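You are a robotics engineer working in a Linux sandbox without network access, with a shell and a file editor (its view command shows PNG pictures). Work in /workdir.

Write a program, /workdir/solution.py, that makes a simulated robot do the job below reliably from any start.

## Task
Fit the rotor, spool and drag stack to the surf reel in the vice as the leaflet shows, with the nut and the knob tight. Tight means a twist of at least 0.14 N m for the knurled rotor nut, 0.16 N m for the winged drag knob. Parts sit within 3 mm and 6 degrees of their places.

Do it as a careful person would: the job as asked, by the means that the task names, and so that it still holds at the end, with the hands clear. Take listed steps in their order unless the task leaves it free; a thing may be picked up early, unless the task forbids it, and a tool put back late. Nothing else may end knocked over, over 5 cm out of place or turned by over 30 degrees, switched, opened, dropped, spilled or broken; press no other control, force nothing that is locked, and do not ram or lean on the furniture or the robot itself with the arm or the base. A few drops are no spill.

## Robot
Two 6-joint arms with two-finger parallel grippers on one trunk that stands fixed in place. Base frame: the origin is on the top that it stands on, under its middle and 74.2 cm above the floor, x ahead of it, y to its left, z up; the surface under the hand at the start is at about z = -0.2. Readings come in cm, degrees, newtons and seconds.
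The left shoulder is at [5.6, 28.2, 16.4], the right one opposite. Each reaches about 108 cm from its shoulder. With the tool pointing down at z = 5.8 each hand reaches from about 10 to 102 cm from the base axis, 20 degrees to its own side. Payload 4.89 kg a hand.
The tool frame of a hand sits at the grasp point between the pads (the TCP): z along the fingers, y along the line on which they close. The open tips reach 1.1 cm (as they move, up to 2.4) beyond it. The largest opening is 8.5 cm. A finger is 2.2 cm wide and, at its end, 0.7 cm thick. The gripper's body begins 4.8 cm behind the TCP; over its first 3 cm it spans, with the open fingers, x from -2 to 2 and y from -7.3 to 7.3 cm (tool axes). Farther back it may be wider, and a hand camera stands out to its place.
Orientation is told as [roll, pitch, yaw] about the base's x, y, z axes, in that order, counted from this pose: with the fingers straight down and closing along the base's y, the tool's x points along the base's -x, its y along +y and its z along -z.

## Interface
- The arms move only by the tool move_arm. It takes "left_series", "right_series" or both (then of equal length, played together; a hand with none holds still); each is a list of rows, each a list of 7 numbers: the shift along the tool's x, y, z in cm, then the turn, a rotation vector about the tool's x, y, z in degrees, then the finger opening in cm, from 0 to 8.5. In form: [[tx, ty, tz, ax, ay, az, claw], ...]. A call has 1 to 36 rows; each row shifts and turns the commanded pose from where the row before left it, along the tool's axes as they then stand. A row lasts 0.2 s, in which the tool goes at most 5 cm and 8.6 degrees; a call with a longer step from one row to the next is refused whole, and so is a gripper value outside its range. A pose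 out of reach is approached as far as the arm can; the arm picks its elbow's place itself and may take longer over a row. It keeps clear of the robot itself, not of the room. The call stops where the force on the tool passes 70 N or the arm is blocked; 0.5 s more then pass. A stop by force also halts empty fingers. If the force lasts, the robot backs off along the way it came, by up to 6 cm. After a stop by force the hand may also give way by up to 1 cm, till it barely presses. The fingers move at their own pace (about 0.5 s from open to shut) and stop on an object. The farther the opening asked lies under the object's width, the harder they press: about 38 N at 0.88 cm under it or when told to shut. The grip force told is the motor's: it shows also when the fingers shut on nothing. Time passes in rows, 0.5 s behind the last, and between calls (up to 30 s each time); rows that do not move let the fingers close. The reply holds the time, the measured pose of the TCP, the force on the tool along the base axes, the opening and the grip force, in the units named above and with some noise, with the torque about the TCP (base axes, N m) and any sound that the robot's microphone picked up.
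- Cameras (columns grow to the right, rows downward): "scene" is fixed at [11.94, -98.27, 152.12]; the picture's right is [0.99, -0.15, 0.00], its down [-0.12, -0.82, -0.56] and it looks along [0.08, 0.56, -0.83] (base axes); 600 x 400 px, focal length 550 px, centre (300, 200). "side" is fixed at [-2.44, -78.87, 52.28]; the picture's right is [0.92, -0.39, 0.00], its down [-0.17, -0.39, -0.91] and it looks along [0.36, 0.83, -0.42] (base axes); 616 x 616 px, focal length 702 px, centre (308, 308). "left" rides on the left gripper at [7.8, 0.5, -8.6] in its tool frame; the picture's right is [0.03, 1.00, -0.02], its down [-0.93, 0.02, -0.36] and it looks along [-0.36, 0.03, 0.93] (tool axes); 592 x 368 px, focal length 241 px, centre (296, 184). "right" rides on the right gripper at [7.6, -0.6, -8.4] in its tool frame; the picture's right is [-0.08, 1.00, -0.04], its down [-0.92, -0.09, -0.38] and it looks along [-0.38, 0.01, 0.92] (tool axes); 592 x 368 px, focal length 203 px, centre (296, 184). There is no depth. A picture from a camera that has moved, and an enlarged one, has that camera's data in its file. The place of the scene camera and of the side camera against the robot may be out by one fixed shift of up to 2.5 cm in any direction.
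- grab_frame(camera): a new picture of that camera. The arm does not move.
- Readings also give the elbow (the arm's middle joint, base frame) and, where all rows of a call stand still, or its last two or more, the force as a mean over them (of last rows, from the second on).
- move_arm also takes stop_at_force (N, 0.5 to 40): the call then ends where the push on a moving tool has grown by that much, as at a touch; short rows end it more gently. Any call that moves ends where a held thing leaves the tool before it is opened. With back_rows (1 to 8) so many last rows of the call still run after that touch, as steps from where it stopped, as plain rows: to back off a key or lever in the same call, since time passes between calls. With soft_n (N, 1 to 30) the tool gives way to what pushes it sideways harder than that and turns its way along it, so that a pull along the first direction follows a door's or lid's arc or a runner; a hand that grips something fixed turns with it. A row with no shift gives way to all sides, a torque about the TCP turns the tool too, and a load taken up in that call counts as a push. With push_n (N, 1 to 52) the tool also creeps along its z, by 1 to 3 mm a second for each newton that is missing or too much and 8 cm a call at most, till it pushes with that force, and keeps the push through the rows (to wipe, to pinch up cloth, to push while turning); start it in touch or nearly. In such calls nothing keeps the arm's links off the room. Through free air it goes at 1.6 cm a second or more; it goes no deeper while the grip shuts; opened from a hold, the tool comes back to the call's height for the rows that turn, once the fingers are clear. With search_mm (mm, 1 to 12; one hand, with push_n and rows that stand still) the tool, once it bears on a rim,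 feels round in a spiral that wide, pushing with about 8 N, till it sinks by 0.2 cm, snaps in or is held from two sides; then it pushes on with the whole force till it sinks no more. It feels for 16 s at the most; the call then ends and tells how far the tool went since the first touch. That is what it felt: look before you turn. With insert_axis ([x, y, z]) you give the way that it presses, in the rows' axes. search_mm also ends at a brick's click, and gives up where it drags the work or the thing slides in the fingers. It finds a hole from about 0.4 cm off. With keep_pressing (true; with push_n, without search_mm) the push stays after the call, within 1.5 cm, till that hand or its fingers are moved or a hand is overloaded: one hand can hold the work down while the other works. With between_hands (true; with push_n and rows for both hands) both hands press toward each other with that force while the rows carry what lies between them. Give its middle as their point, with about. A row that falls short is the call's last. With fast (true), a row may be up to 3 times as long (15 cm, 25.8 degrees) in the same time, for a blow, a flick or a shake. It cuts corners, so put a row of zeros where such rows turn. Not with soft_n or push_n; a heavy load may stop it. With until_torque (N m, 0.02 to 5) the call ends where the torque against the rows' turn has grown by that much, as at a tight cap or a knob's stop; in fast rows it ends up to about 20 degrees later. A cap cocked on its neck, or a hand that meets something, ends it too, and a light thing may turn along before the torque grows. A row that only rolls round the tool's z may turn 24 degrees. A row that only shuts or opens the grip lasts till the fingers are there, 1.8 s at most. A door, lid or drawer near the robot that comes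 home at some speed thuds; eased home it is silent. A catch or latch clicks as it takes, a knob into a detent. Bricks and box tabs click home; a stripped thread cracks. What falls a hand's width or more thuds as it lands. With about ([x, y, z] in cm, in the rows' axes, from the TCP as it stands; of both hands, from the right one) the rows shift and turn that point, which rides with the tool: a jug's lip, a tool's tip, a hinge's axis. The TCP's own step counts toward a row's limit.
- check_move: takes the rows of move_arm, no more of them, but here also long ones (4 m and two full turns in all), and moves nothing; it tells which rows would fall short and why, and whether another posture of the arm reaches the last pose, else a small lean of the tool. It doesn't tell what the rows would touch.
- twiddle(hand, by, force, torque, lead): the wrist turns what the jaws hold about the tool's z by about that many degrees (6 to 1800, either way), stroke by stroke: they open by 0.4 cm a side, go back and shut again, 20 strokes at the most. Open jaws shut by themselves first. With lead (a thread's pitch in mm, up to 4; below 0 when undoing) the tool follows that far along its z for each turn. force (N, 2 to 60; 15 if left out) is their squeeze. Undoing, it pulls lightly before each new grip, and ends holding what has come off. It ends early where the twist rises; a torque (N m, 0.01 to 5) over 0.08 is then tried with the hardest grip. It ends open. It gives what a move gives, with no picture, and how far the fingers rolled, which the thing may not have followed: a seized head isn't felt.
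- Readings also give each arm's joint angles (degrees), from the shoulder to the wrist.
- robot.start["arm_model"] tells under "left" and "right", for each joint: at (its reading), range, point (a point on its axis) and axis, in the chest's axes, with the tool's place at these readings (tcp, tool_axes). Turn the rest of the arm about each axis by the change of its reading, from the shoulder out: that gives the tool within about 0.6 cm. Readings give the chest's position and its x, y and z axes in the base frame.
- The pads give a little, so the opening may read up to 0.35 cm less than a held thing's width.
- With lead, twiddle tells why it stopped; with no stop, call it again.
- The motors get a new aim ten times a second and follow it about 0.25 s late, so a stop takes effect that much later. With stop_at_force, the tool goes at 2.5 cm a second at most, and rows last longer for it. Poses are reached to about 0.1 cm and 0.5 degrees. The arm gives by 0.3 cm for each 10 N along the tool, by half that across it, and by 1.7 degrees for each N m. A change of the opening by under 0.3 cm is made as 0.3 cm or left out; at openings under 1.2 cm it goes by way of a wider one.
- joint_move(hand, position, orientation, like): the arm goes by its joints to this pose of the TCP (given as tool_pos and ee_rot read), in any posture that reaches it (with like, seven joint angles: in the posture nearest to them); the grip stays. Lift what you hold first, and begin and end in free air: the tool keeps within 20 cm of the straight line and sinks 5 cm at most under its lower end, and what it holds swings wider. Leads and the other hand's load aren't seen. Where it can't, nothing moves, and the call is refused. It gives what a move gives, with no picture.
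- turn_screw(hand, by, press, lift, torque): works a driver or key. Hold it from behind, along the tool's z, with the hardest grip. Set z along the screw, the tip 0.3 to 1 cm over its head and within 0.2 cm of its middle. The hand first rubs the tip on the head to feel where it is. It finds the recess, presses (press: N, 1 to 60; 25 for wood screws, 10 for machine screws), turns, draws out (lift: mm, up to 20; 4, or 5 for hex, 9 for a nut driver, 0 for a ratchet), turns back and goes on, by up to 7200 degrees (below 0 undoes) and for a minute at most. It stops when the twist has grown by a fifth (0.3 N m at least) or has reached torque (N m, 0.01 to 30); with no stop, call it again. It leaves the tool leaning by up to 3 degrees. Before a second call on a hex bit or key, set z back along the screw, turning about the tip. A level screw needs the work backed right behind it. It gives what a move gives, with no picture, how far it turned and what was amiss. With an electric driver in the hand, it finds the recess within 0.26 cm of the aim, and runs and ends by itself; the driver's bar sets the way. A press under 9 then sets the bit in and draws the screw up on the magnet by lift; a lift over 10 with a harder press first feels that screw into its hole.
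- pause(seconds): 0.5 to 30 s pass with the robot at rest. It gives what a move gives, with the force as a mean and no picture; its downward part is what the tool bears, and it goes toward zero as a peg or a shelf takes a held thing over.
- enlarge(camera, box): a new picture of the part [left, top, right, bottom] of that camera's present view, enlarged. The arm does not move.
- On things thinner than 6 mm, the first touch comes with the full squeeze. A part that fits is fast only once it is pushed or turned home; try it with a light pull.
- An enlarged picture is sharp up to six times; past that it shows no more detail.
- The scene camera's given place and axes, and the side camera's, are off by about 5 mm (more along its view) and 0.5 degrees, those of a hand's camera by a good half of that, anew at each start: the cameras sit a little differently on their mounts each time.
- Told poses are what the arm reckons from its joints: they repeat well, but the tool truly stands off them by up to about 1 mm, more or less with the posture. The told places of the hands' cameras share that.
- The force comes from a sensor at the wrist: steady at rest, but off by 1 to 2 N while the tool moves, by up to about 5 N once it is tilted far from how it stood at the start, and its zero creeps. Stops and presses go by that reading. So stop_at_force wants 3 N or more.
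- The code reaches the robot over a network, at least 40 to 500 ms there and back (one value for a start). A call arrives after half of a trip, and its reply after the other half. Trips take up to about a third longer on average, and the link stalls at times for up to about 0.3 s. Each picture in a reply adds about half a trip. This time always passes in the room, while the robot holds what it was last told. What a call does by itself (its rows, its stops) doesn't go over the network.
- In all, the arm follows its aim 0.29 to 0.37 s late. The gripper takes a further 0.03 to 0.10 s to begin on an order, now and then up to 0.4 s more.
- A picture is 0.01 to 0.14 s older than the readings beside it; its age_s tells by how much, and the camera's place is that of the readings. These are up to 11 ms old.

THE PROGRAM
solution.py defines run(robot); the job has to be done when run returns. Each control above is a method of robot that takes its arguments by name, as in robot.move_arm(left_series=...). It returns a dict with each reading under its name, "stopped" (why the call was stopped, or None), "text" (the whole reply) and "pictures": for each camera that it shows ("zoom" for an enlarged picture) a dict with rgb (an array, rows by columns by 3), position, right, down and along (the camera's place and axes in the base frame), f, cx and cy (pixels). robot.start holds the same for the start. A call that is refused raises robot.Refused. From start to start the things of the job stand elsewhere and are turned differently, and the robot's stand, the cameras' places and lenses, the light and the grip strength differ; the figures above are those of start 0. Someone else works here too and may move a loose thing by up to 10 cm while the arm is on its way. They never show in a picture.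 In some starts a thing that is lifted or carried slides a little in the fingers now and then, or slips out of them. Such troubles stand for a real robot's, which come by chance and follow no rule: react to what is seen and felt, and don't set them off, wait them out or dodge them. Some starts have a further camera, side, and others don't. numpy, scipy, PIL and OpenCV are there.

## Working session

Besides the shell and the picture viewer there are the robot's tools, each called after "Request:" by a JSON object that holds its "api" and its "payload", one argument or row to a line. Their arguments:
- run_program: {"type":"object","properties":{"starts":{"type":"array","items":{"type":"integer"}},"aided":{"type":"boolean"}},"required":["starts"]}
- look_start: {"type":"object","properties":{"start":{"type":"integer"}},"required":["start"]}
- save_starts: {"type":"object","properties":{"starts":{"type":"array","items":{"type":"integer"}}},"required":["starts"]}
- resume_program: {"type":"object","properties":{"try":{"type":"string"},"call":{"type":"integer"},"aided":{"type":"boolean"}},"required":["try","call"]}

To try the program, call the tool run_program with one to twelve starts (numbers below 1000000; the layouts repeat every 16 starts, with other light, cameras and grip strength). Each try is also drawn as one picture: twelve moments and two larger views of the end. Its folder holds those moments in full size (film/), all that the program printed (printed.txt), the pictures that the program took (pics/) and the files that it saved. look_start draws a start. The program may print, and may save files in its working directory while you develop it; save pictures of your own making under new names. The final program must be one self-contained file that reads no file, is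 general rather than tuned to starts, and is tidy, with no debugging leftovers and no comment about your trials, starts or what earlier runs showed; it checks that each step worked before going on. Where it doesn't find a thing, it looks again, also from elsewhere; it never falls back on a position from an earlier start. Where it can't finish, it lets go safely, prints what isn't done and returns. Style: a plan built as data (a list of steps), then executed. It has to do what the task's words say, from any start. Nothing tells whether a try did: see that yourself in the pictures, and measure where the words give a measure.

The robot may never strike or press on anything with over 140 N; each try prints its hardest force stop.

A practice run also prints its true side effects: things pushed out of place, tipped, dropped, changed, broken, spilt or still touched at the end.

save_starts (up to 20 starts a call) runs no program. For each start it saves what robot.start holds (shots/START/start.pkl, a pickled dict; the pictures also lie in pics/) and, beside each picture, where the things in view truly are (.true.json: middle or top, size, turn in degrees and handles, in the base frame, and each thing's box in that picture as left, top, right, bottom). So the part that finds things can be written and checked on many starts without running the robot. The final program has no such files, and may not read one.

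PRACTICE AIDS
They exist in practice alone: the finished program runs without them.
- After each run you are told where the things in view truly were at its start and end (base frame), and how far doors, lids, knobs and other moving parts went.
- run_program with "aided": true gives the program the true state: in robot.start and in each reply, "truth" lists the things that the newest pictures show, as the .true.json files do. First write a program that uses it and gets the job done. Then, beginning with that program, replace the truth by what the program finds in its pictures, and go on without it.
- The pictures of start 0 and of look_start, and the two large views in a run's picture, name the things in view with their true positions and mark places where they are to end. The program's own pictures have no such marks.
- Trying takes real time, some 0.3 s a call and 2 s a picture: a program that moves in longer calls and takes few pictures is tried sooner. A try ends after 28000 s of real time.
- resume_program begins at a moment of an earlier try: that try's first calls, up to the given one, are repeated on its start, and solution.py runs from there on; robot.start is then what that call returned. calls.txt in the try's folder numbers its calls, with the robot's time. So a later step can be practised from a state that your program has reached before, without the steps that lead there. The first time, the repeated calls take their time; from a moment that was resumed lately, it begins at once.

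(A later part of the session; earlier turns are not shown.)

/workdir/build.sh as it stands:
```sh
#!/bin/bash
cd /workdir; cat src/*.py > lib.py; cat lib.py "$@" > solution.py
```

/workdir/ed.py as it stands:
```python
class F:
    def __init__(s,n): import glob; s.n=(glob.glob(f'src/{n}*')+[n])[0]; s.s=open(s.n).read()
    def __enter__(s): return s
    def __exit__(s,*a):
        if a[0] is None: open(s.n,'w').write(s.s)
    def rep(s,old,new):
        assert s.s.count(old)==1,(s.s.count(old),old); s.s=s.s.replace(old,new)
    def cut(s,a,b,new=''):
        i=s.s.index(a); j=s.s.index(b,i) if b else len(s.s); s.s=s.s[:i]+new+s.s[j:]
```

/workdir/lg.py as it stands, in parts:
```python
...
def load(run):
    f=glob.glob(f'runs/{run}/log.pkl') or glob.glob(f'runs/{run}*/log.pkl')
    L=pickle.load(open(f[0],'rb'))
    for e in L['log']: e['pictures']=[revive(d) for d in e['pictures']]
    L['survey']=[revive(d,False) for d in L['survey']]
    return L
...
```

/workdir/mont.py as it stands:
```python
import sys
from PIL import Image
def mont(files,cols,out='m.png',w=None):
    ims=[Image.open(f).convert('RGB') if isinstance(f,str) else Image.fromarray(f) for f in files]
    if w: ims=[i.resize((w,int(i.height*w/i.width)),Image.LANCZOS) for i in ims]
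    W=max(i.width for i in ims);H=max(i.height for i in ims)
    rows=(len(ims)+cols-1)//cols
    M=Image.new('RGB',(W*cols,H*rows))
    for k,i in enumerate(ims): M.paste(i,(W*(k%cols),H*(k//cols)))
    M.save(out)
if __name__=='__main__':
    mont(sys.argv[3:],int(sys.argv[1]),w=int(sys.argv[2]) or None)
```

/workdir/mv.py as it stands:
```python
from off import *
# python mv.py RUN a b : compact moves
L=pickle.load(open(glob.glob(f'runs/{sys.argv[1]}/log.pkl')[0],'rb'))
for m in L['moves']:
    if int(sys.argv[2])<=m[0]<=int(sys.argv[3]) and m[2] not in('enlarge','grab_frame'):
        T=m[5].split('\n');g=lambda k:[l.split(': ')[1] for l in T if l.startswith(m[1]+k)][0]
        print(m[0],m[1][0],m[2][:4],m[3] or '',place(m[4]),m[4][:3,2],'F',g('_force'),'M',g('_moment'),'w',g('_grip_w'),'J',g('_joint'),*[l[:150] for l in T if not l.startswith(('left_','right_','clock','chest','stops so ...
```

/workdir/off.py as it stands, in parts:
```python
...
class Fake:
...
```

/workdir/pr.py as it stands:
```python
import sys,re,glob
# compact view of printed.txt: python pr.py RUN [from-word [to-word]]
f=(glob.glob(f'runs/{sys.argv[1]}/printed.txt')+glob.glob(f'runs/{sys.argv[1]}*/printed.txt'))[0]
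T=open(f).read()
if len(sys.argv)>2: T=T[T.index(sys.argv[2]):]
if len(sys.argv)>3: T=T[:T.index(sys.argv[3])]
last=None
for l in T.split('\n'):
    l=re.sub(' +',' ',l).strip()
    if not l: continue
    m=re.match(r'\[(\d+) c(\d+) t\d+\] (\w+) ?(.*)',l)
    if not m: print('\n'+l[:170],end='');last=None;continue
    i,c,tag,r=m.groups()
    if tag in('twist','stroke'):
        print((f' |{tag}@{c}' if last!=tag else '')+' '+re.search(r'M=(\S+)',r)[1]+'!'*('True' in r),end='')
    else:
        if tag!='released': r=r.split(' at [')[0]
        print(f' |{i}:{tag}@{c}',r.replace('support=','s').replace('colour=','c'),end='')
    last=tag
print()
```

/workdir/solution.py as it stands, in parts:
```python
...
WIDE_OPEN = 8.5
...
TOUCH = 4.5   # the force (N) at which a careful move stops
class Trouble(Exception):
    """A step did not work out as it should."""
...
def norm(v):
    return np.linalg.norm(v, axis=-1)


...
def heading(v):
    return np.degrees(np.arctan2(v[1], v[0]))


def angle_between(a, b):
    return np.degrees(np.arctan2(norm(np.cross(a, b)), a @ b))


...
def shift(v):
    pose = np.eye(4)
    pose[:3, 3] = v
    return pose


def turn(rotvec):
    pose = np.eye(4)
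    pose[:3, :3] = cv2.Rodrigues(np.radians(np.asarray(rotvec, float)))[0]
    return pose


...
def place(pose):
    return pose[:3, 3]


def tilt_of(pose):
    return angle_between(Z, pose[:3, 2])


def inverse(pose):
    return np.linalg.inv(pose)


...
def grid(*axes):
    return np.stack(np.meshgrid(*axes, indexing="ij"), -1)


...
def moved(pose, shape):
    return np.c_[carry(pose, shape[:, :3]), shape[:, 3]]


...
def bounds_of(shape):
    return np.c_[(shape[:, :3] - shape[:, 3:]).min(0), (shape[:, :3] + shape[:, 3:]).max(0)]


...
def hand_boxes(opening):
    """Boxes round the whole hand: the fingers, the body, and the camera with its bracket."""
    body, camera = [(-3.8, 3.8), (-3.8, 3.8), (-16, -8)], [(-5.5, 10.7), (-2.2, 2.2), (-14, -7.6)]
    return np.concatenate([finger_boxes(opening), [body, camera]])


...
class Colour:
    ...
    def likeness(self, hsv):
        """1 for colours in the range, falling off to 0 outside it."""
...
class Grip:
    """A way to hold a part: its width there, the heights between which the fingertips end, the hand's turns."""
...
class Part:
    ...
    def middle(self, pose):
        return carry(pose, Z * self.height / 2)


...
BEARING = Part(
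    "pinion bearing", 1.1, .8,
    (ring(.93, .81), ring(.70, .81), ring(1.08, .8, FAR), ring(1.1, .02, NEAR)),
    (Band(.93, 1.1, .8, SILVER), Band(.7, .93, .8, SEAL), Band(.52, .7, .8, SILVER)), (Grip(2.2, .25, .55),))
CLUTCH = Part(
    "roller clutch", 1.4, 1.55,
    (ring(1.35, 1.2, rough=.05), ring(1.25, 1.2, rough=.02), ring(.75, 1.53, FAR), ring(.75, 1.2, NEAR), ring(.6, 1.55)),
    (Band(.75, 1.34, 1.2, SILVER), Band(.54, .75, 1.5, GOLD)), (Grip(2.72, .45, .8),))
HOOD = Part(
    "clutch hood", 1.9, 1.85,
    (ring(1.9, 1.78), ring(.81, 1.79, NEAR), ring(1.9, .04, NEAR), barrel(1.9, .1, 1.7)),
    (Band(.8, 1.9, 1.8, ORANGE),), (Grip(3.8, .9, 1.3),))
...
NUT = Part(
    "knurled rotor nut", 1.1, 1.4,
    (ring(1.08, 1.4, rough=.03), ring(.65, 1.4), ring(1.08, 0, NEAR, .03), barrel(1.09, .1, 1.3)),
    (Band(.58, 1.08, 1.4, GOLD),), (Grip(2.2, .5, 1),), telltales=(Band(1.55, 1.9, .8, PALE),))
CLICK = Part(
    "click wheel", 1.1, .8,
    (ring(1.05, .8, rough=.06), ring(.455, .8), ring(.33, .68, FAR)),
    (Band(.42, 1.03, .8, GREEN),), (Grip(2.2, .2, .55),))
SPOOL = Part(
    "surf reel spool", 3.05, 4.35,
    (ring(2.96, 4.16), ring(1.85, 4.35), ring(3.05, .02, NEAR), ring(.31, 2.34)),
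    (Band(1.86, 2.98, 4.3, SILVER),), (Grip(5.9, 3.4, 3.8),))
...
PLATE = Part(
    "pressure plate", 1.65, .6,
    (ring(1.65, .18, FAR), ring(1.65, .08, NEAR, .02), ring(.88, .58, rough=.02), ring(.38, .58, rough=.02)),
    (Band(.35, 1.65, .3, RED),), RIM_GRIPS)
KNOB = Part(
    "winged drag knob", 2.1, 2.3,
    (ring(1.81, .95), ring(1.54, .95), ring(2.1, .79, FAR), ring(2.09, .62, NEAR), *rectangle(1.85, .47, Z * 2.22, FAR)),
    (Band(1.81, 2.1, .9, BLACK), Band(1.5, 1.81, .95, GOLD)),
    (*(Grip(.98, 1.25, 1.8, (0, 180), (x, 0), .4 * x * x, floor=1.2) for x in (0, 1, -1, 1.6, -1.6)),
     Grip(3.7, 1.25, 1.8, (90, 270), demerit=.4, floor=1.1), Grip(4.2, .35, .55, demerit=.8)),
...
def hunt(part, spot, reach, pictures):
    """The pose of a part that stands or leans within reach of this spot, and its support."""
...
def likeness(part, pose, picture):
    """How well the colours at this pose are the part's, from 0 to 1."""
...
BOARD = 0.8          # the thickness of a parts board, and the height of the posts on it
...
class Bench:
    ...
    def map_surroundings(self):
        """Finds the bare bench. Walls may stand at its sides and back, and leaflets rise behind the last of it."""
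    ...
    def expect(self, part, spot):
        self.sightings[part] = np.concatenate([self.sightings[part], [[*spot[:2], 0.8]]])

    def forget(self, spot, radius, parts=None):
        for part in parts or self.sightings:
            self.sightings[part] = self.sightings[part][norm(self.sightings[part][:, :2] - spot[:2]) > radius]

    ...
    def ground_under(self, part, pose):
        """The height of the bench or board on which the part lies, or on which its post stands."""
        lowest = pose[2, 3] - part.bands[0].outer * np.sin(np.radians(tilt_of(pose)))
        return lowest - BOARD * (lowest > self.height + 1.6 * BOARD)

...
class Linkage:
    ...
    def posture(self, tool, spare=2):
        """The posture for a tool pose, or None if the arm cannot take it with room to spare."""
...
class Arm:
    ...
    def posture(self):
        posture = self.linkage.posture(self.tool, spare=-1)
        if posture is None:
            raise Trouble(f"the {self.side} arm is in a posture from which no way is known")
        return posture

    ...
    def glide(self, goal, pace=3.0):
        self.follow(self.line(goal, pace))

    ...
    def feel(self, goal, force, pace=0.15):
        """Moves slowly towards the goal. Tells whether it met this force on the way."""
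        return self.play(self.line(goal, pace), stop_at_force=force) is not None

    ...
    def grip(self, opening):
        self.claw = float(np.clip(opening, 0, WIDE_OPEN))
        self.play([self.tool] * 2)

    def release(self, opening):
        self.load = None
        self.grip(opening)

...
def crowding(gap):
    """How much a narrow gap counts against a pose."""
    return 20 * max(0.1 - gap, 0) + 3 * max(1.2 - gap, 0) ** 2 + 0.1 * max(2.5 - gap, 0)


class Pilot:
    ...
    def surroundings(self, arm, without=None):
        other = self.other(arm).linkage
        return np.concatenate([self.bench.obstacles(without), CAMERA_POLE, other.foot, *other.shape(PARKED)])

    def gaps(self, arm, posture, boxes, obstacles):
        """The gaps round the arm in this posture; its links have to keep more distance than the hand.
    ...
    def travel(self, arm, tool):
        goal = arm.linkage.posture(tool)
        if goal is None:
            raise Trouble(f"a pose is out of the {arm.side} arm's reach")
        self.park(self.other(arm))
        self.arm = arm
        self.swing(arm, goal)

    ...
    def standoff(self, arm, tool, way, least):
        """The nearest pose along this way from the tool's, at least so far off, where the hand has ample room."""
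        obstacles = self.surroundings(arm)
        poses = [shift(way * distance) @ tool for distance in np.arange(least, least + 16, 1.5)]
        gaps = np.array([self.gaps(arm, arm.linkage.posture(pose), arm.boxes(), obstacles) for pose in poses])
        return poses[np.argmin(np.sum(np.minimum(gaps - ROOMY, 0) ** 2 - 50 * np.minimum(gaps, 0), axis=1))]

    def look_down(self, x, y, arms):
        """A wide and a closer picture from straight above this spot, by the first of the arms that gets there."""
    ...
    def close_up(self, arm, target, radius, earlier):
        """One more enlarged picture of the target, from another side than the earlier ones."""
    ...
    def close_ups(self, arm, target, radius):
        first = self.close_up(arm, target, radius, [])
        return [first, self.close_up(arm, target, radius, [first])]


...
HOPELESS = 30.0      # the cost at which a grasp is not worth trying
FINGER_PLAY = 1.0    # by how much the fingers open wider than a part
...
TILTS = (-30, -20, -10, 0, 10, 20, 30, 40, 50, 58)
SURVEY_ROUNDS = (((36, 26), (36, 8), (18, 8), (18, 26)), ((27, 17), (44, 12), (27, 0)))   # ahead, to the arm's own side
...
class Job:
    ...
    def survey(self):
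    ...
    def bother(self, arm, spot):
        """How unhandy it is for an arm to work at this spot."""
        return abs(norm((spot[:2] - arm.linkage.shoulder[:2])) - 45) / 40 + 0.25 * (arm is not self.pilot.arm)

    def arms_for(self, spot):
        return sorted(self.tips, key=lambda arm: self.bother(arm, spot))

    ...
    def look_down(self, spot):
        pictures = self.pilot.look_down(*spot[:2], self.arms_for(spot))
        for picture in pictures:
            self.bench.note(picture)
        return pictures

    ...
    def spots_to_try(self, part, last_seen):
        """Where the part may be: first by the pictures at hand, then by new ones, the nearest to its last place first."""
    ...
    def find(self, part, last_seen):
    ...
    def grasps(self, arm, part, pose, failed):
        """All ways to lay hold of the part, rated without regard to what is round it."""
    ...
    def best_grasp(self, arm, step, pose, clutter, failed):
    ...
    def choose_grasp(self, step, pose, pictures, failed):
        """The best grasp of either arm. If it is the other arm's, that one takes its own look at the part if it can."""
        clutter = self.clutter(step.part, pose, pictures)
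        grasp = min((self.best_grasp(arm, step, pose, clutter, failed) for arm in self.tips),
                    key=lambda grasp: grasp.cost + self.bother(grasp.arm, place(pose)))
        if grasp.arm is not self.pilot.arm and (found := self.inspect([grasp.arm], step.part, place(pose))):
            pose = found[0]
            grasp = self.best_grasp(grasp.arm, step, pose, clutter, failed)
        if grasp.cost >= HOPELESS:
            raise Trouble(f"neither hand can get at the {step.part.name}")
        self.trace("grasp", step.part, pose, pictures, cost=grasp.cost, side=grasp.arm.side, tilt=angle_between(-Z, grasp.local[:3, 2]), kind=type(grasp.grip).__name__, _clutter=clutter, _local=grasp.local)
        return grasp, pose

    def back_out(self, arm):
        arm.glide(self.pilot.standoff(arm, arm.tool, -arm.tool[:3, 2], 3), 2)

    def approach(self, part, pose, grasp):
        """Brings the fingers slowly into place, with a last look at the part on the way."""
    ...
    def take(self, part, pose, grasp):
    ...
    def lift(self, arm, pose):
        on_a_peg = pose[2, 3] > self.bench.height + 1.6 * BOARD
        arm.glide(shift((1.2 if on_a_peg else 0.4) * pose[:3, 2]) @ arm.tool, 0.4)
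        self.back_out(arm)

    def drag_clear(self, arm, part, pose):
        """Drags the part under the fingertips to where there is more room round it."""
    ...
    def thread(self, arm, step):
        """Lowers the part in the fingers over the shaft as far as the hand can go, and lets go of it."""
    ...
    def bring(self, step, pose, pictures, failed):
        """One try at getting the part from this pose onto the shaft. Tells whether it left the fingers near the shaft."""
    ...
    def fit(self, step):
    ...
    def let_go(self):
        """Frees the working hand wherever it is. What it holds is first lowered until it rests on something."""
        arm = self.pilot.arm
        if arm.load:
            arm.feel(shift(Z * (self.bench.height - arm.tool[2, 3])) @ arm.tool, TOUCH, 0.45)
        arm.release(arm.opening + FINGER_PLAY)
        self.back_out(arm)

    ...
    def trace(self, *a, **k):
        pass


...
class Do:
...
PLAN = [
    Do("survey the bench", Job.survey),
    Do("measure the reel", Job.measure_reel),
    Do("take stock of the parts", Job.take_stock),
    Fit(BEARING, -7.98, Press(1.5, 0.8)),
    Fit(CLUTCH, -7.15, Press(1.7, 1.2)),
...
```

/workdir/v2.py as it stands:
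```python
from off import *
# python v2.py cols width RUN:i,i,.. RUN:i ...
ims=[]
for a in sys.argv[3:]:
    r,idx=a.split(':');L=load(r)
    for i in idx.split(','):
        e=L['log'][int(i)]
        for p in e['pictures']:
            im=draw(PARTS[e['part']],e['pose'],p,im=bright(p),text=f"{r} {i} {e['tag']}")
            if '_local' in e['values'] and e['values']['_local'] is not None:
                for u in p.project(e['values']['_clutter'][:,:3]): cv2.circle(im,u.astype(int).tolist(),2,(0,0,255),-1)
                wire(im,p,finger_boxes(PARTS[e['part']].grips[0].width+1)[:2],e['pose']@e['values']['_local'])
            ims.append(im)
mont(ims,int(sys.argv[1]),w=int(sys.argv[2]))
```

```bash
cd /workdir && python - <<'E'
import pickle
L=pickle.load(open('runs/035_start129/log.pkl','rb'))
last=None
for c,t in L['seen']:
    if t['name']=='surf reel spool' and c>385 and (last is None or t['centre']!=last): print(c,t);last=t['centre']
E
python mv.py 035_start129 389 394 | cut -c1-200; python pr.py 035_start132 "fit the carbon" "fit the steel" | cut -c1-1300; python pr.py 035_start128 "fit the surf reel rotor" "fit the knurled" | cut -c1-300;python mv.py 035_start128 185 189 | cut -c1-200; python pr.py 035_start133 "fit the pressure" "fit the winged" | cut -c1-400;  python v2.py 4 390 035_start129:86,87
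```

```text
388 {'name': 'surf reel spool', 'centre': [46.2, -25.3, 2.2], 'size': [6.1, 6.1, 4.4], 'yaw': -121.0, 'tilt': 0, 'foot_top_z': [0.0, 4.4]}
389 r move {'stop_at_force': 4.5} [ 46.31 -25.32   5.4 ] [-0.  0. -1.] F [0.3, 0.2, 0.7] M [-0.06, 0.02, 0.01] w 6.92 J [4.6, 6.9, 0.0, 130.7, 137.6, 90.0, -160.8]
390 r move  [ 46.35 -25.31   5.42] [-0.  0. -1.] F [0.7, 0.1, 0.5] M [-0.02, -0.02, 0.02] w 5.84 J [4.6, 7.0, 0.0, 130.6, 137.5, 90.0, -160.8]
391 r move  [ 46.33 -25.31   5.8 ] [-0.  0. -1.] F [0.1, 0.5, -0.7] M [-0.1, -0.02, 0.0] w 5.84 J [4.6, 6.5, 0.0, 130.4, 136.8, 90.0, -160.8]
392 r move  [ 46.35 -25.3   10.28] [-0.  0. -1.] F [0.3, 0.3, -0.8] M [-0.07, 0.02, 0.01] w 5.84 J [4.6, 1.2, 0.0, 127.3, 128.4, 90.0, -160.8]
393 r move  [ 44.39 -15.    17.19] [ 0. -0. -1.] F [0.2, 0.2, 0.2] M [-0.05, 0.01, 0.0] w 0.0 J [18.7, 0.0, 0.0, 116.5, 116.4, 90.2, -98.9] stopped in row 7 (right hand): the held thing left the tool;
394 r move  [ 47.71 -14.77  36.94] [-0.5   0.   -0.87] F [1.2, 1.7, 0.2] M [-0.24, 0.14, 0.16] w 8.53 J [13.9, 15.2, 0.0, 67.0, 53.1, 82.9, 13.4]

fit the carbon drag disc. |86:inspect@392 s0.96 c0.99 foot=1.52 |87:grasp@392 cost=0.25 side=left tilt=10.0 kind=Grip |88:hover@398 s0.75 c0.99 d=[0.03 0.02 0.05] |89:gripped@400 w=3.23 F=[0.4 1.1 1.2] g=35.1 |90:held@405 s0.83 c0.99 d=[ 0.01 -0.01 -0.03] r=[ 0.22 -2.15 0.11] |91:down@409 hit=True foot=-0.2 F=[0. 0.9 1.4]
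STOP 410 stopped in row 2 (left hand): it sank and bears again, or is held from [30.19 -5.07 17.59] |92:searched@410 foot=-0.19 F=[-0.6 0.5 1. ] text=stopped in row 2 (left hand): it sank and bears again, or is held from two sides; the commanded pose is now the measured one |93:held@412 s0.79 c0.99 d=[-0.01 0.03 -0.02] r=[-0.47 -0.74 -0.27] |94:down@415 hit=True foot=-0.19 F=[-0.6 0.4 1.1]
STOP 416 stopped in row 2 (left hand): it sank and bears again, or is held from [29.92 -4.99 17.59] |95:searched@416 foot=-0.18 F=[0.7 0. 1.4] text=stopped in row 2 (left hand): it sank and bears again, or is held from two sides; the commanded pose is now the measured one |96:held@418 s0.84 c0.99 d=[-0.02 -0.03 -0.01] r=[ 0.62 -0.17 0.36] |97:down@422 hit=True foot=-0.19 F=[-0.2 0.9 1.5]
STOP 423 stopped in row 2 (left hand): it sank and bears again, or is held from [29.93 -4.94 17.62] |98:searched@423 foot=-0.15 F=[0.3 0. 0.4] text=stopped in row 2 (left hand): it sank and bears again, or is held from two sides; the commanded pose is now the measured one |99:held@425 s0.81 c0.99 d=[0.02 0.01 0. ] r=[-0.36 -0.05 -0.15] |100:down@429 hit=True foot=-0.18 F=[-0.6 0.6 1.6]
STOP 430 stopped in row 2 (left hand): it sank and bears again, or is held from [30.17 -4.95 17.59] |101:searched@430 foot=-0.17 F=[-0.8 0.3 1.2] text=stopped in row 2 (left hand): it sank and bears again, or is held from two sides; the commanded pose is now the measured one
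Trying again: the steel drag disc does not go over the shaft. |102:inspect@443 s0.97 c0.99 foot=1.61 |103:grasp@443 cost=0.39 side=left tilt=10.0 kind=Grip |104:hover@449 s0.84 c0.95 d=[ 0.03 -0.01 0.01] |105:gripped@451 w=3.23 F=[0. 0.3 0.7] g=34.5 |106:held@456 s0.89 c0.99 d=[ 0.02 -0.02 -0.02] r=[ 0.31 -1.37 0.24] |107:down@460 hit=True foot=-0.27 F=[-0.4 0.4 0.9]
STOP 461 stopped in row 2 (left hand): it sank and bears again, or is held from [29.88 -5.16 17.54] |108:searched@461 foot=-0.36 F=[0.7 1.3 0.5] text=stopped in row 2 (left hand): it sank and bears again, or is held from two sides; the commanded pose is now the measured one |109:seated@464 s0.71 c0.91
Done:

fit the surf reel rotor. |41:inspect@184 s0.97 c0.98 foot=0.05 |42:grasp@184 cost=1.53 side=right tilt=50.0 kind=Grip
NOTE 186 right hand out of reach, approached as far as the arm can: row 11 (row 11: the arm would meet the robot's body; short by 0.4 cm and 0.0 degrees)
NOTE 187 right hand out of reach, approached as far as the arm can: row 1 (row 1: the arm would meet the robot's body; short by 0.4 cm and 0.0 degrees)
NOTE 188 right hand out of reach, approached as far as the arm can: row 1 (row 1: the arm would meet the robot's body; short by 1.4 cm and 0.0 degrees)
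Trying again: the right hand did not get there: it fell short. |43:inspect@196 s0.97 c0.98 foot=-0.02 |44:grasp@196 cost=2.3 side=right tilt=58.0 kind=Grip |45:hover@202 s0.93 c0.98 d=[-0.03 0.05 0.08] |46:gripped@204 w=2.21 F=[ 1.3 0.2 -1.1] g=34.5 |47:held@210 s0.92 c0.52 d=[0.17 0.02 0.05] r=[-0.
Done:
185 r move  [  9.9  -12.05  15.74] [ 0.7   0.31 -0.64] F [0.5, 0.3, 0.6] M [-0.05, 0.13, 0.01] w 3.24 J [89.2, -15.1, 0.0, 156.8, 168.5, 134.3, -125.8]
186 r move {'stop_at_force': 4.5} [ 13.02 -10.63  12.93] [ 0.7   0.31 -0.64] F [-0.2, 0.4, 0.0] M [-0.04, -0.02, -0.05] w 3.24 J [81.5, -2.8, 0.0, 159.1, 189.2, 130.4, -134.9] right hand out of reach,
187 r move {'stop_at_force': 4.5} [ 13.01 -10.63  12.93] [ 0.7   0.31 -0.64] F [-0.7, 0.5, -0.1] M [-0.04, -0.08, -0.08] w 3.24 J [81.5, -2.8, 0.0, 159.1, 189.2, 130.4, -134.9] right hand out of reach
188 r move  [ 13.01 -10.63  12.93] [ 0.7   0.31 -0.64] F [-0.5, 0.1, 0.1] M [-0.01, -0.03, -0.02] w 3.24 J [81.5, -2.8, 0.0, 159.1, 189.2, 130.4, -134.9] right hand out of reach, approached as far as 
189 r move  [  8.83 -12.58  16.75] [ 0.7   0.31 -0.64] F [-0.3, -0.1, -0.1] M [0.01, -0.02, -0.01] w 3.24 J [92.0, -18.7, 0.0, 155.5, 161.1, 135.5, -122.2]

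fit the pressure plate. |125:inspect@508 s0.78 c0.78 foot=-0.08 |126:grasp@508 cost=1.27 side=left tilt=50.0 kind=Grip |127:hover@511 s0.8 c0.81 d=[-0.01 0.04 -0.01]
Trying again: the fingers met something beside the winged drag knob. |128:inspect@520 s0.88 c0.86 foot=-0.02 |129:grasp@520 cost=4.92 side=left tilt=40.0 kind=Grip |130:hover@523 s0.88 c0.86 d=[ 0. -0.01 -0.02] |131:gripped@525 w=4.16 F=[ 0.4 -1.1 3.2] g=31.6 |132:held@530 s0.85 c0.89 d=[-0.03 0.09 -0.01] r=[-1.08 -0.78 -0.55] |133:down@534 hit=True foot=-0.55 F=[-0.3 -2. 2.6] |134:pressed@539 exc
Done:
```

View /workdir/m.png

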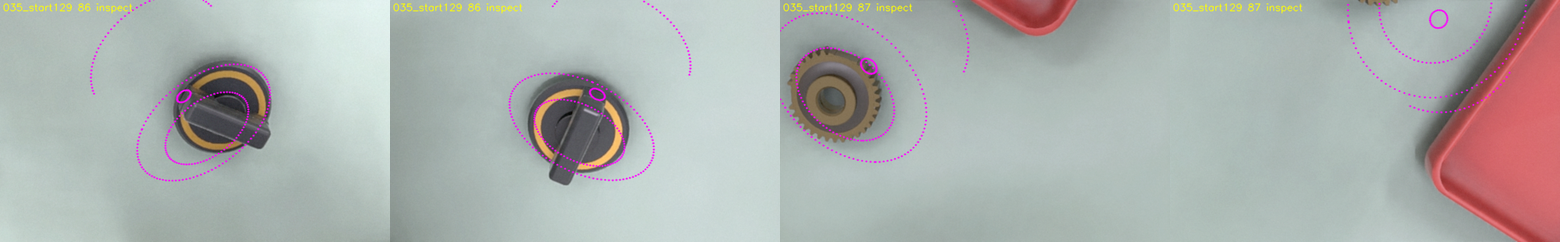

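```bash
cd /workdir && ls runs/035_start129/film; grep -n "^39[0-5]" runs/035_start129/calls.txt | cut -c1-120; python mont.py 2 700 $(ls runs/035_start129/film/* | sed -n '9p;12p')
```

```text
00_0s.png
01_40s.png
02_63s.png
03_110s.png
04_167s.png
05_210s.png
06_302s.png
07_378s.png
08_524s.png
09_722s.png
10_806s.png
11_922s.png
390:390 692.0 s move_arm
391:391 693.3 s move_arm
392:392 694.9 s move_arm
393:393 697.3 s move_arm
394:394 701.7 s move_arm
395:395 701.8 s grab_frame
```

View /workdir/m.png

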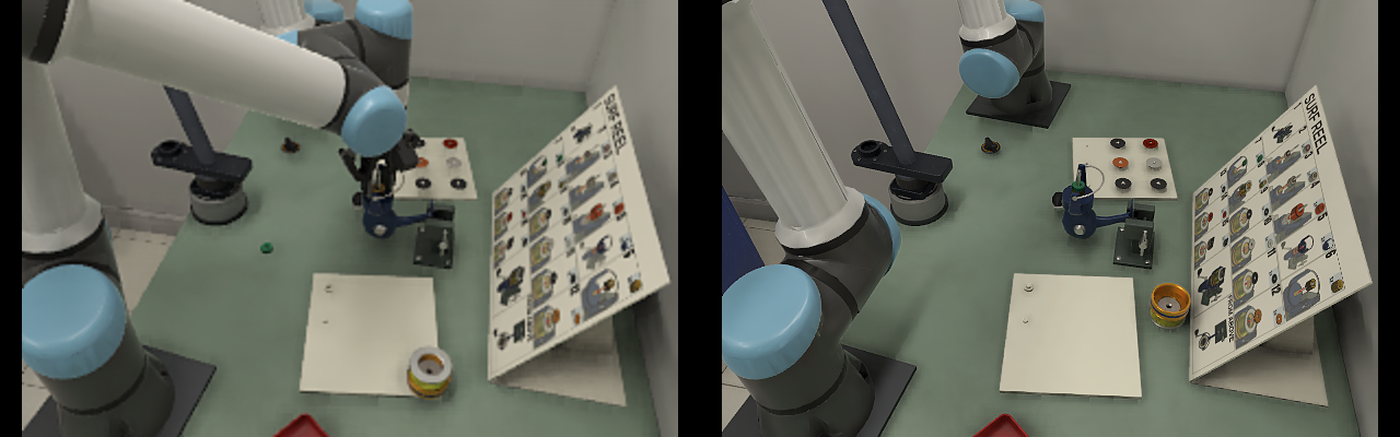

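```bash
cd /workdir
python - <<'E'
from ed import F
with F('b2') as f:
    f.rep('''    recognised_at: float = .56   # how well outline and colours together have to match
''','''    recognised_at: float = .56   # how well outline and colours together have to match
    top: tuple = (0, 0, 1)       # where its top points: elsewhere than up if this stands for a part that has toppled
''')
with F('d') as f:
    f.rep('''    def note(self, picture):''','''    def open_spots(self):
        """Spots on the bare bench, each with its distance from the nearest thing that lay there at the survey."""
        room = ndimage.distance_transform_edt(self.bare)[::6, ::6] * self.chart.cell
        places = self.chart.places(6 * np.argwhere(room > 3))
        return [(np.r_[spot, self.height], distance) for spot, distance in zip(places, room[room > 3])]

    def note(self, picture):''')
with F('g') as f:
    f.rep("TILTS = (-30, -20,","TILTS = (-40, -32, -20,")
    f.rep('''    opening: float

''','''    opening: float
    swing: float        # by how much the hand can tilt back with a toppled part, to bring it nearer to upright

''')
    f.rep('''                    cost = grip.demerit + max(tilt / 45, -tilt / 15) + 0.6 * (FINGER_PLAY - play) + effort + 3 * repeats
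                    yield Grasp(cost, arm, grip, local, grip.width + play)
''','''                    swing = righting_swing(part, local, tilt)
                    slant = 0 if swing else max(tilt / 45, -tilt / 15) + 3 * part.toppled
                    cost = grip.demerit + slant + 0.6 * (FINGER_PLAY - play) + effort + 3 * repeats
                    yield Grasp(cost, arm, grip, local, grip.width + play, swing)
''')
    f.rep('''class Job:
''','''def righting_swing(part, local, tilt):
    """The change of the hand's tilt that takes a toppled part a quarter turn towards upright, or 0 if there is none."""
    swing = -np.sign(tilt) * (90 if part.height > BOARD / 1.2 else 98)
    top = (local @ turn(Y * swing) @ inverse(local))[:3, :3] @ part.top
    gain = angle_between(Z, np.array(part.top)) - angle_between(Z, top)
    return swing if gain > 80 and TILTS[0] <= tilt + swing <= TILTS[-1] else 0


class Job:
''')
    f.rep('''    def best_grasp(self, arm, step, pose, clutter, failed):
        obstacles, ground = self.pilot.surroundings(arm, place(pose)), self.bench.ground_under(step.part, pose)
        best = Grasp(HOPELESS, arm, None, None, 0)
        for grasp in sorted(self.grasps(arm, step.part, pose, failed)''','''    def best_grasp(self, arm, step, part, pose, clutter, failed):
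        obstacles, ground = self.pilot.surroundings(arm, place(pose)), self.bench.ground_under(part, pose)
        best = Grasp(HOPELESS, arm, None, None, 0, 0)
        for grasp in sorted(self.grasps(arm, part, pose, failed)''')
    f.rep("            if step.yaw is not None:\n                stations","            if step.yaw is not None and not part.toppled:\n                stations")
    f.cut('''    def choose_grasp(''','''    def back_out''','''    def choose_grasp(self, step, part, pose, pictures, failed):
        """The best grasp of either arm. If it is the other arm's, that one takes its own look at the part if it can."""
        clutter = self.clutter(part, pose, pictures)
        grasp = min((self.best_grasp(arm, step, part, pose, clutter, failed) for arm in self.tips),
                    key=lambda grasp: grasp.cost + self.bother(grasp.arm, place(pose)))
        if grasp.arm is not self.pilot.arm and (found := self.inspect([grasp.arm], [part], place(pose))):
            pose = found.pose
            grasp = self.best_grasp(grasp.arm, step, part, pose, clutter, failed)
        if grasp.cost >= HOPELESS:
            raise Trouble(f"neither hand can get at the {part.name}")
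        self.trace("grasp", part, pose, pictures, cost=grasp.cost, side=grasp.arm.side, tilt=angle_between(-Z, grasp.local[:3, 2]), swing=grasp.swing, kind=type(grasp.grip).__name__, _clutter=clutter, _local=grasp.local)
        return grasp, pose

''')
    f.cut('''    def put_back(''','''    def sees_seated''','''    def set_down(self, arm, tool):
        """Lowers the part in the fingers towards this pose of the tool until it rests, and lets go without a nudge."""
        self.pilot.travel(arm, self.pilot.standoff(arm, shift(Z) @ tool, -tool[:3, 2], 5))
        if not arm.feel(shift(Z) @ tool, TOUCH, 0.45):
            arm.feel(tool, TOUCH)
        for _ in range(2):
            arm.release(arm.opening + FINGER_PLAY / 2)
        arm.glide(shift(Z * 0.2) @ arm.tool @ shift(-Z * 1.5), 0.5)
        self.back_out(arm)

    def put_back(self, arm, pose, grasp):
        """Sets the part in the fingers down where it was taken from."""
        tool = pose @ grasp.local
        self.set_down(arm, shift(place(pose) - place(tool @ arm.load[1])) @ tool)

    def turn_over(self, arm, grasp):
        """Lays a toppled part down in the open, as much nearer to upright as the grasp allows. Returns the spot."""
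        laid = grasp.local @ turn(Y * grasp.swing)
        bounds = bounds_of(moved(laid @ arm.load[1], arm.load[0].body))
        laid = shift(-np.r_[bounds[:2].mean(1), bounds[2, 0] + 0.1]) @ laid
        obstacles, boxes = self.pilot.surroundings(arm), hand_boxes(WIDE_OPEN)
        spots = sorted(self.bench.open_spots(), key=lambda open_spot: norm(open_spot[0] - place(self.bench.reel)) / 6
                       + 3 * self.bother(arm, open_spot[0]) - min(open_spot[1], 7))

        def cramp(stand):
            """The hand has to lean there now, and the other way when it takes the part again."""
            tools = [stand @ turn(Z * side) @ laid @ shift(-Z * off) for side in (0, 180) for off in (0, 8)]
            return sum(crowding(max(self.pilot.room(arm, tool, boxes, obstacles, low=True), -1) - 1) * weight
                       for tool, weight in zip(tools, (1, 1, 0.1, 0.1)))

        stands = [shift(spot) @ turn(Z * yaw) for spot, _ in spots[:30] for yaw in range(0, 360, 30)]
        if not stands:
            raise Trouble("there is no open place on the bench")
        stand = stands[np.argmin([cramp(stand) + rank / len(stands) for rank, stand in enumerate(stands)])]
        self.trace("laying", arm.load[0], stand, [], cramp=cramp(stand), at=place(stand))
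        self.set_down(arm, stand @ laid)
        return place(stand)

''')
    f.cut('''    def inspect(''','''    def spots_to_try''','''    def recognise(self, part, spot, pictures):
        """The part as the pictures show it near this spot, or None."""
        pose, support = hunt(part, spot, 1.2, pictures)
        if support < 0.75:
            pose, support = max((pose, support), hunt(part, spot, 3.2, pictures), key=lambda fit: fit[1])
        colour = np.mean([likeness(part, pose, picture) for picture in pictures])
        self.trace("inspect", part, pose, pictures, support=support, colour=colour, foot=pose[2, 3] - self.bench.height, top=np.array(part.top))
        if support < 0.6 or support * colour < part.recognised_at or not -0.4 < pose[2, 3] - self.bench.height < 2.2:
            return None
        if part.radius * np.radians(tilt_of(pose)) < 0.2:
            pose = shift(part.middle(pose) - Z * part.height / 2) @ turn(Z * heading(pose[:3, 0]))
            pose[2, 3] = min(pose[2, 3], self.bench.height + 2 * BOARD)
        return Find(support * colour, part, pose, pictures)

    def inspect(self, arms, guises, spot):
        """Looks closely at a spot, with the first of the arms that can. Returns the best find of a part's guises, or None."""
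        for arm in arms:
            with contextlib.suppress(Trouble):
                pictures = self.pilot.close_ups(arm, spot + Z * guises[0].height / 2, guises[0].radius)
                finds = [self.recognise(part, spot, pictures) for part in guises]
                return max(filter(None, finds), key=lambda find: find.merit, default=None)
        return None

''')
    f.cut('''    def find(self, part, last_seen):''','''        raise Trouble(f"the {part.name} is nowhere''','''    def find(self, part, guises, last_seen):
        for spot in self.spots_to_try(part, last_seen):
            self.bench.forget(spot, 1.6, [part])
            found = self.inspect(self.arms_for(spot), guises, spot)
            if found and norm(aside := (place(found.pose) - spot) * [1, 1, 0]) > 1.2:
                found = self.inspect(self.arms_for(spot), guises, spot + aside)
            if found:
                return found
''')
    f.rep('''@dataclass
class Grasp:''','''@dataclass
class Find:
    merit: float
    part: Part
    pose: np.ndarray
    pictures: list


@dataclass
class Grasp:''')
    f.rep('''    def bring(self, step, pose, pictures, failed):
        """One try at getting the part from this pose onto the shaft.''','''    def bring(self, step, found, failed):
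        """One try at getting a part that was found onto the shaft.''')
    f.rep('''        part, grasp, lifted = step.part, None, False
        try:
            grasp, pose = self.choose_grasp(step, pose, pictures, failed)''','''        part, pose, grasp, lifted = found.part, found.pose, None, False
        try:
            grasp, pose = self.choose_grasp(step, part, pose, found.pictures, failed)''')
    f.rep('''                self.drag_clear(grasp.arm, part, pose)
''','''                self.bench.expect(step.part, self.drag_clear(grasp.arm, part, pose))
''')
    f.rep('''        self.bench.forget(place(pose), 1.6, [part])
        self.bench.expect(part, place(pose) + place(arm.tool) - start)
        self.back_out(arm)
''','''        spot = place(pose) + place(arm.tool) - start
        self.back_out(arm)
        return spot
''')
    f.rep('''more room round it."""''','''more room round it. Returns that spot."""''')
    f.rep('''            self.thread(grasp.arm, step)
''','''            if part.toppled:
                self.bench.expect(step.part, self.turn_over(grasp.arm, grasp))
                return False
            self.thread(grasp.arm, step)
''')
    f.rep("                self.bench.expect(part, place(pose))\n","                self.bench.expect(step.part, place(pose))\n")
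    f.rep("self.bring(step, *self.find(part, last_seen), failed)","self.bring(step, self.find(part, [part], last_seen), failed)")
with F('b2') as f:
    f.rep('''    @cached_property
    def body(self):''','''    @property
    def toppled(self):
        return self.top[2] < 1

    @cached_property
    def body(self):''')
E
cat > x14.py <<'E'


# experiment: lay each part on its side, then upside down, and photograph it
import dataclasses
def _lying(part):
    r, h = part.grips[-1].width / 2, part.height
    zc = {"winged drag knob": .6, "pressure plate": .1, "roller clutch": .6}.get(part.name, h / 2)
    st = shift(Z * r) @ turn(Y * 90) @ shift(-Z * h / 2)
    return Part(part.name, r, 2 * r, part.edges, part.bands, (Grip(2 * r, r - .6, r - .25, (0, 180), (max(0, .9 - h / 2) + h / 2 - zc, 0)),), moved(st, part.body), top=(1, 0, 0))
_refine = refine
def _shoot(job, part, spot, tag):
    arm = job.pilot.arm
    job.pilot.close_up(arm, spot, 6, [])
    t = [t for t in arm.readings["truth"] if t["name"] == part.name]
    if not t:
        print("gone", part.name); return None, None
    c = np.array(t[0]["centre"]); P = []
    for _ in range(3): P.append(job.pilot.close_up(arm, c, part.radius, P))
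    job.trace(tag, part, shift(c), P, _axis=job.axis)
    return t[0], P
def _turn(job, part, pose, pictures):
    global refine
    failed = []
    for _ in range(3):
        clutter = job.clutter(part, pose, pictures)
        grasp = min((job.best_grasp(a, PLAN0[3], part, pose, clutter, failed) for a in job.tips), key=lambda g: g.cost + job.bother(g.arm, place(pose)))
        print("   grasp", grasp.arm.side, round(grasp.cost, 2), angle_between(-Z, grasp.local[:3, 2]), grasp.swing)
        failed.append(pose @ grasp.local)
        try:
            refine = lambda part, pose, *a: (pose, 1.0)
            job.approach(part, pose, grasp)
            job.take(part, pose, grasp); break
        except Trouble as e: print("again", e)
        finally: refine = _refine
    else: raise Trouble("no grasp")
    job.lift(grasp.arm, pose)
    held = grasp.arm.load[1]
    spot = job.turn_over(grasp.arm, grasp)
    return spot, grasp.arm.tool @ held
def _occupy(job, part, c):
    b = job.bench
    b.bare &= norm(b.chart.places(grid(*map(np.arange, b.chart.shape))) - c[:2]) > part.radius - .8
    b.expect(part, np.array(c))
def _exp(job):
    for part in EXP_PARTS:
        try:
            found = job.find(part, [part], place(job.bench.reel))
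            fake = dataclasses.replace(part, top=(0, 0, -1), grips=part.grips[-1:] if part is KNOB else (Grip(3.28, -.36, 0, floor=-.7),) if part is PLATE else part.grips)
            spot, pose = _turn(job, fake, found.pose, found.pictures)
            job.axis = pose[:3, 2]
            t, P = _shoot(job, part, spot, "side")
            if t and 75 < t["tilt"] < 110:
                L = _lying(part)
                spot, pose = _turn(job, L, shift([*t["centre"][:2], job.bench.height]) @ turn(Z * heading(-job.axis)), P)
                job.axis = -Z
                t, P = _shoot(job, part, spot, "under")
            if t: _occupy(job, part, t["centre"])
        except Trouble as e:
            print("FAILED", part.name, e); job.let_go()
    for arm, (x, y) in itertools.product(job.pilot.arms, SURVEY_ROUNDS[0]):
        job.trace("resurvey", None, None, job.pilot.look_down(x, -y * arm.linkage.inward, [arm]), _truth=arm.readings["truth"])
EXP_PARTS = (CLUTCH, HOOD, NUT, CLICK, BEARING, SPOOL, PLATE, KNOB)
PLAN0 = PLAN; PLAN = PLAN[:3] + [Do("exp", _exp)]
_i0 = Job.__init__
Job.__init__ = lambda self, robot, parts: _i0(self, robot, [s.part for s in PLAN0 if isinstance(s, Fit)])
E
./build.sh x14.py x_trace.py; cat > t39.py <<'E'
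from off import *
import solution as S,time
L=load('035_start131')
j=S.Job(Fake(L['start']),[]);b=j.bench
b.pictures=L['survey'];b.reel=L['reel'];b.height=L['height'];b.map_surroundings()
j.tips={a:L['tips'].get(a.side,L['reel']) for a in j.pilot.arms}
for p in b.pictures:b.note(p)
j.set_down=lambda arm,tool:print('   lay',place(tool),tool[:3,2],j.pilot.gaps(arm,arm.linkage.posture(tool),arm.boxes(),j.pilot.surroundings(arm)))
for part in S.EXP_PARTS:
    e=[e for e in L['log'] if e['tag']=='grasp' and e['part']==part.name][0]
    fake=S.dataclasses.replace(part,top=(0,0,-1), grips=part.grips[-1:] if part is S.KNOB else (S.Grip(3.28, -.36, 0, floor=-.7),) if part is S.PLATE else part.grips)
    for q in(fake,S._lying(part)):
        t=time.time()
        g=min((j.best_grasp(a,S.PLAN0[3],q,e['pose'],e['values']['_clutter'],[]) for a in j.tips),key=lambda g:g.cost+j.bother(g.arm,place(e['pose'])))
        print(part.name,g.arm.side,g.cost,angle_between(-Z,g.local[:3,2]),g.swing)
        g.arm.load=q,inverse(g.local);j.turn_over(g.arm,g);g.arm.load=None
    print(time.time()-t)
E
python t39.py
```

```text
roller clutch right 0.044582208741188074 32.0 90
  [0 c0 t0] laying cramp=14.73 at=[13.   15.   -0.95]
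   lay [14.72 15.99  1.19] [-0.73 -0.42 -0.53] [-3.59  3.7   4.    4.    4.    3.  ]
roller clutch right 3.000322002404144 0.0 0
  [1 c0 t0] laying cramp=0.11 at=[ 16.   -12.    -0.95]
   lay [ 15.99 -11.7    2.14] [ 0.  0. -1.] [-3.1   3.34  4.    4.    4.    3.  ]
3.056460380554199
clutch hood right 0.04596725797228425 49.99999999999999 -90
  [2 c0 t0] laying cramp=9.72 at=[ 7.   15.   -0.95]
   lay [ 8.72 14.37  2.28] [-0.6   0.22 -0.77] [-3.78  3.62  4.    4.    3.12  3.  ]
clutch hood right 0.042400591799626734 50.0 -90
  [3 c0 t0] laying cramp=10.93 at=[10.   18.   -0.95]
   lay [11.26 18.    1.31] [-0.64  0.   -0.77] [-4.74  4.    4.    4.    3.45  3.  ]
3.325155735015869
knurled rotor nut left 0.12854319475540088 32.0 90
  [4 c0 t0] laying cramp=0.73 at=[ 7.   15.   -0.95]
   lay [ 9.08 14.62  0.9 ] [-0.84  0.15 -0.53] [-3.52  1.9   4.    4.    4.    3.  ]
knurled rotor nut left 4.028094923585862 50.0 -90
  [5 c0 t0] laying cramp=0.27 at=[ 7.   15.   -0.95]
   lay [10.77 15.01  0.6 ] [-0.64  0.   -0.77] [-3.95  2.17  4.    4.    4.    3.  ]
3.404688835144043
click wheel left 0.05661859292347094 32.00000000000001 90
  [6 c0 t0] laying cramp=1.14 at=[ 7.   15.   -0.95]
   lay [ 9.35 14.59  0.88] [-0.84  0.15 -0.53] [-3.25  1.75  4.    4.    3.97  3.  ]
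click wheel left 3.0001650404695965 0.0 0
  [7 c0 t0] laying cramp=0.11 at=[ 16.   -12.    -0.95]
   lay [ 15.99 -12.5    1.87] [ 0.  0. -1.] [-3.1   3.14  4.    4.    4.    3.  ]
3.3798391819000244
pinion bearing left 0.09393937126503268 32.0 90
  [8 c0 t0] laying cramp=0.14 at=[13.   18.   -0.95]
   lay [15.35 18.41  0.9 ] [-0.84 -0.15 -0.53] [-3.25  2.73  4.    4.    3.57  3.  ]
pinion bearing left 3.0131600030244483 0.0 0
  [9 c0 t0] laying cramp=0.11 at=[ 16.   -12.    -0.95]
   lay [ 15.99 -12.5    1.87] [ 0.  0. -1.] [-3.1   3.14  4.    4.    4.    3.  ]
3.5355520248413086
surf reel spool left 0.04979574545367278 32.0 90
  [10 c0 t0] laying cramp=0.22 at=[13.   15.   -0.95]
   lay [16.14 15.    2.6 ] [-0.85 -0.   -0.53] [-4.85  3.36  4.    4.    4.    3.  ]
surf reel spool left 3.131893816060085 0.0 0
  [11 c0 t0] laying cramp=0.12 at=[ 16.   -12.    -0.95]
   lay [ 15.99 -12.     3.35] [ 0.  0. -1.] [-3.1   2.86  4.    4.    4.    3.  ]
3.3345706462860107
pressure plate left 0.1296449238988785 40.0 98
  [12 c0 t0] laying cramp=0.25 at=[13.   15.   -0.95]
   lay [14.7  15.01  1.48] [-0.85  0.   -0.53] [-3.21  2.43  4.    4.    4.    3.  ]
pressure plate left 0.10004137943022054 32.0 90
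  [13 c0 t0] laying cramp=0.3 at=[13.   15.   -0.95]
   lay [14.67 15.    0.87] [-0.85  0.   -0.53] [-4.42  2.18  4.    4.    3.67  3.  ]
3.2814362049102783
winged drag knob left 0.8214143671595117 32.00000000000001 90
  [14 c0 t0] laying cramp=0.25 at=[ 7.   15.   -0.95]
   lay [ 8.47 14.74  1.8 ] [-0.84  0.15 -0.53] [-3.93  2.96  4.    4.    4.    3.  ]
winged drag knob left 3.051447343585747 0.0 0
  [15 c0 t0] laying cramp=0.12 at=[ 16.   -12.    -0.95]
   lay [ 16.   -11.45   2.69] [ 0.  0. -1.] [-3.1   3.59  4.    4.    4.    3.  ]
3.411374092102051
```

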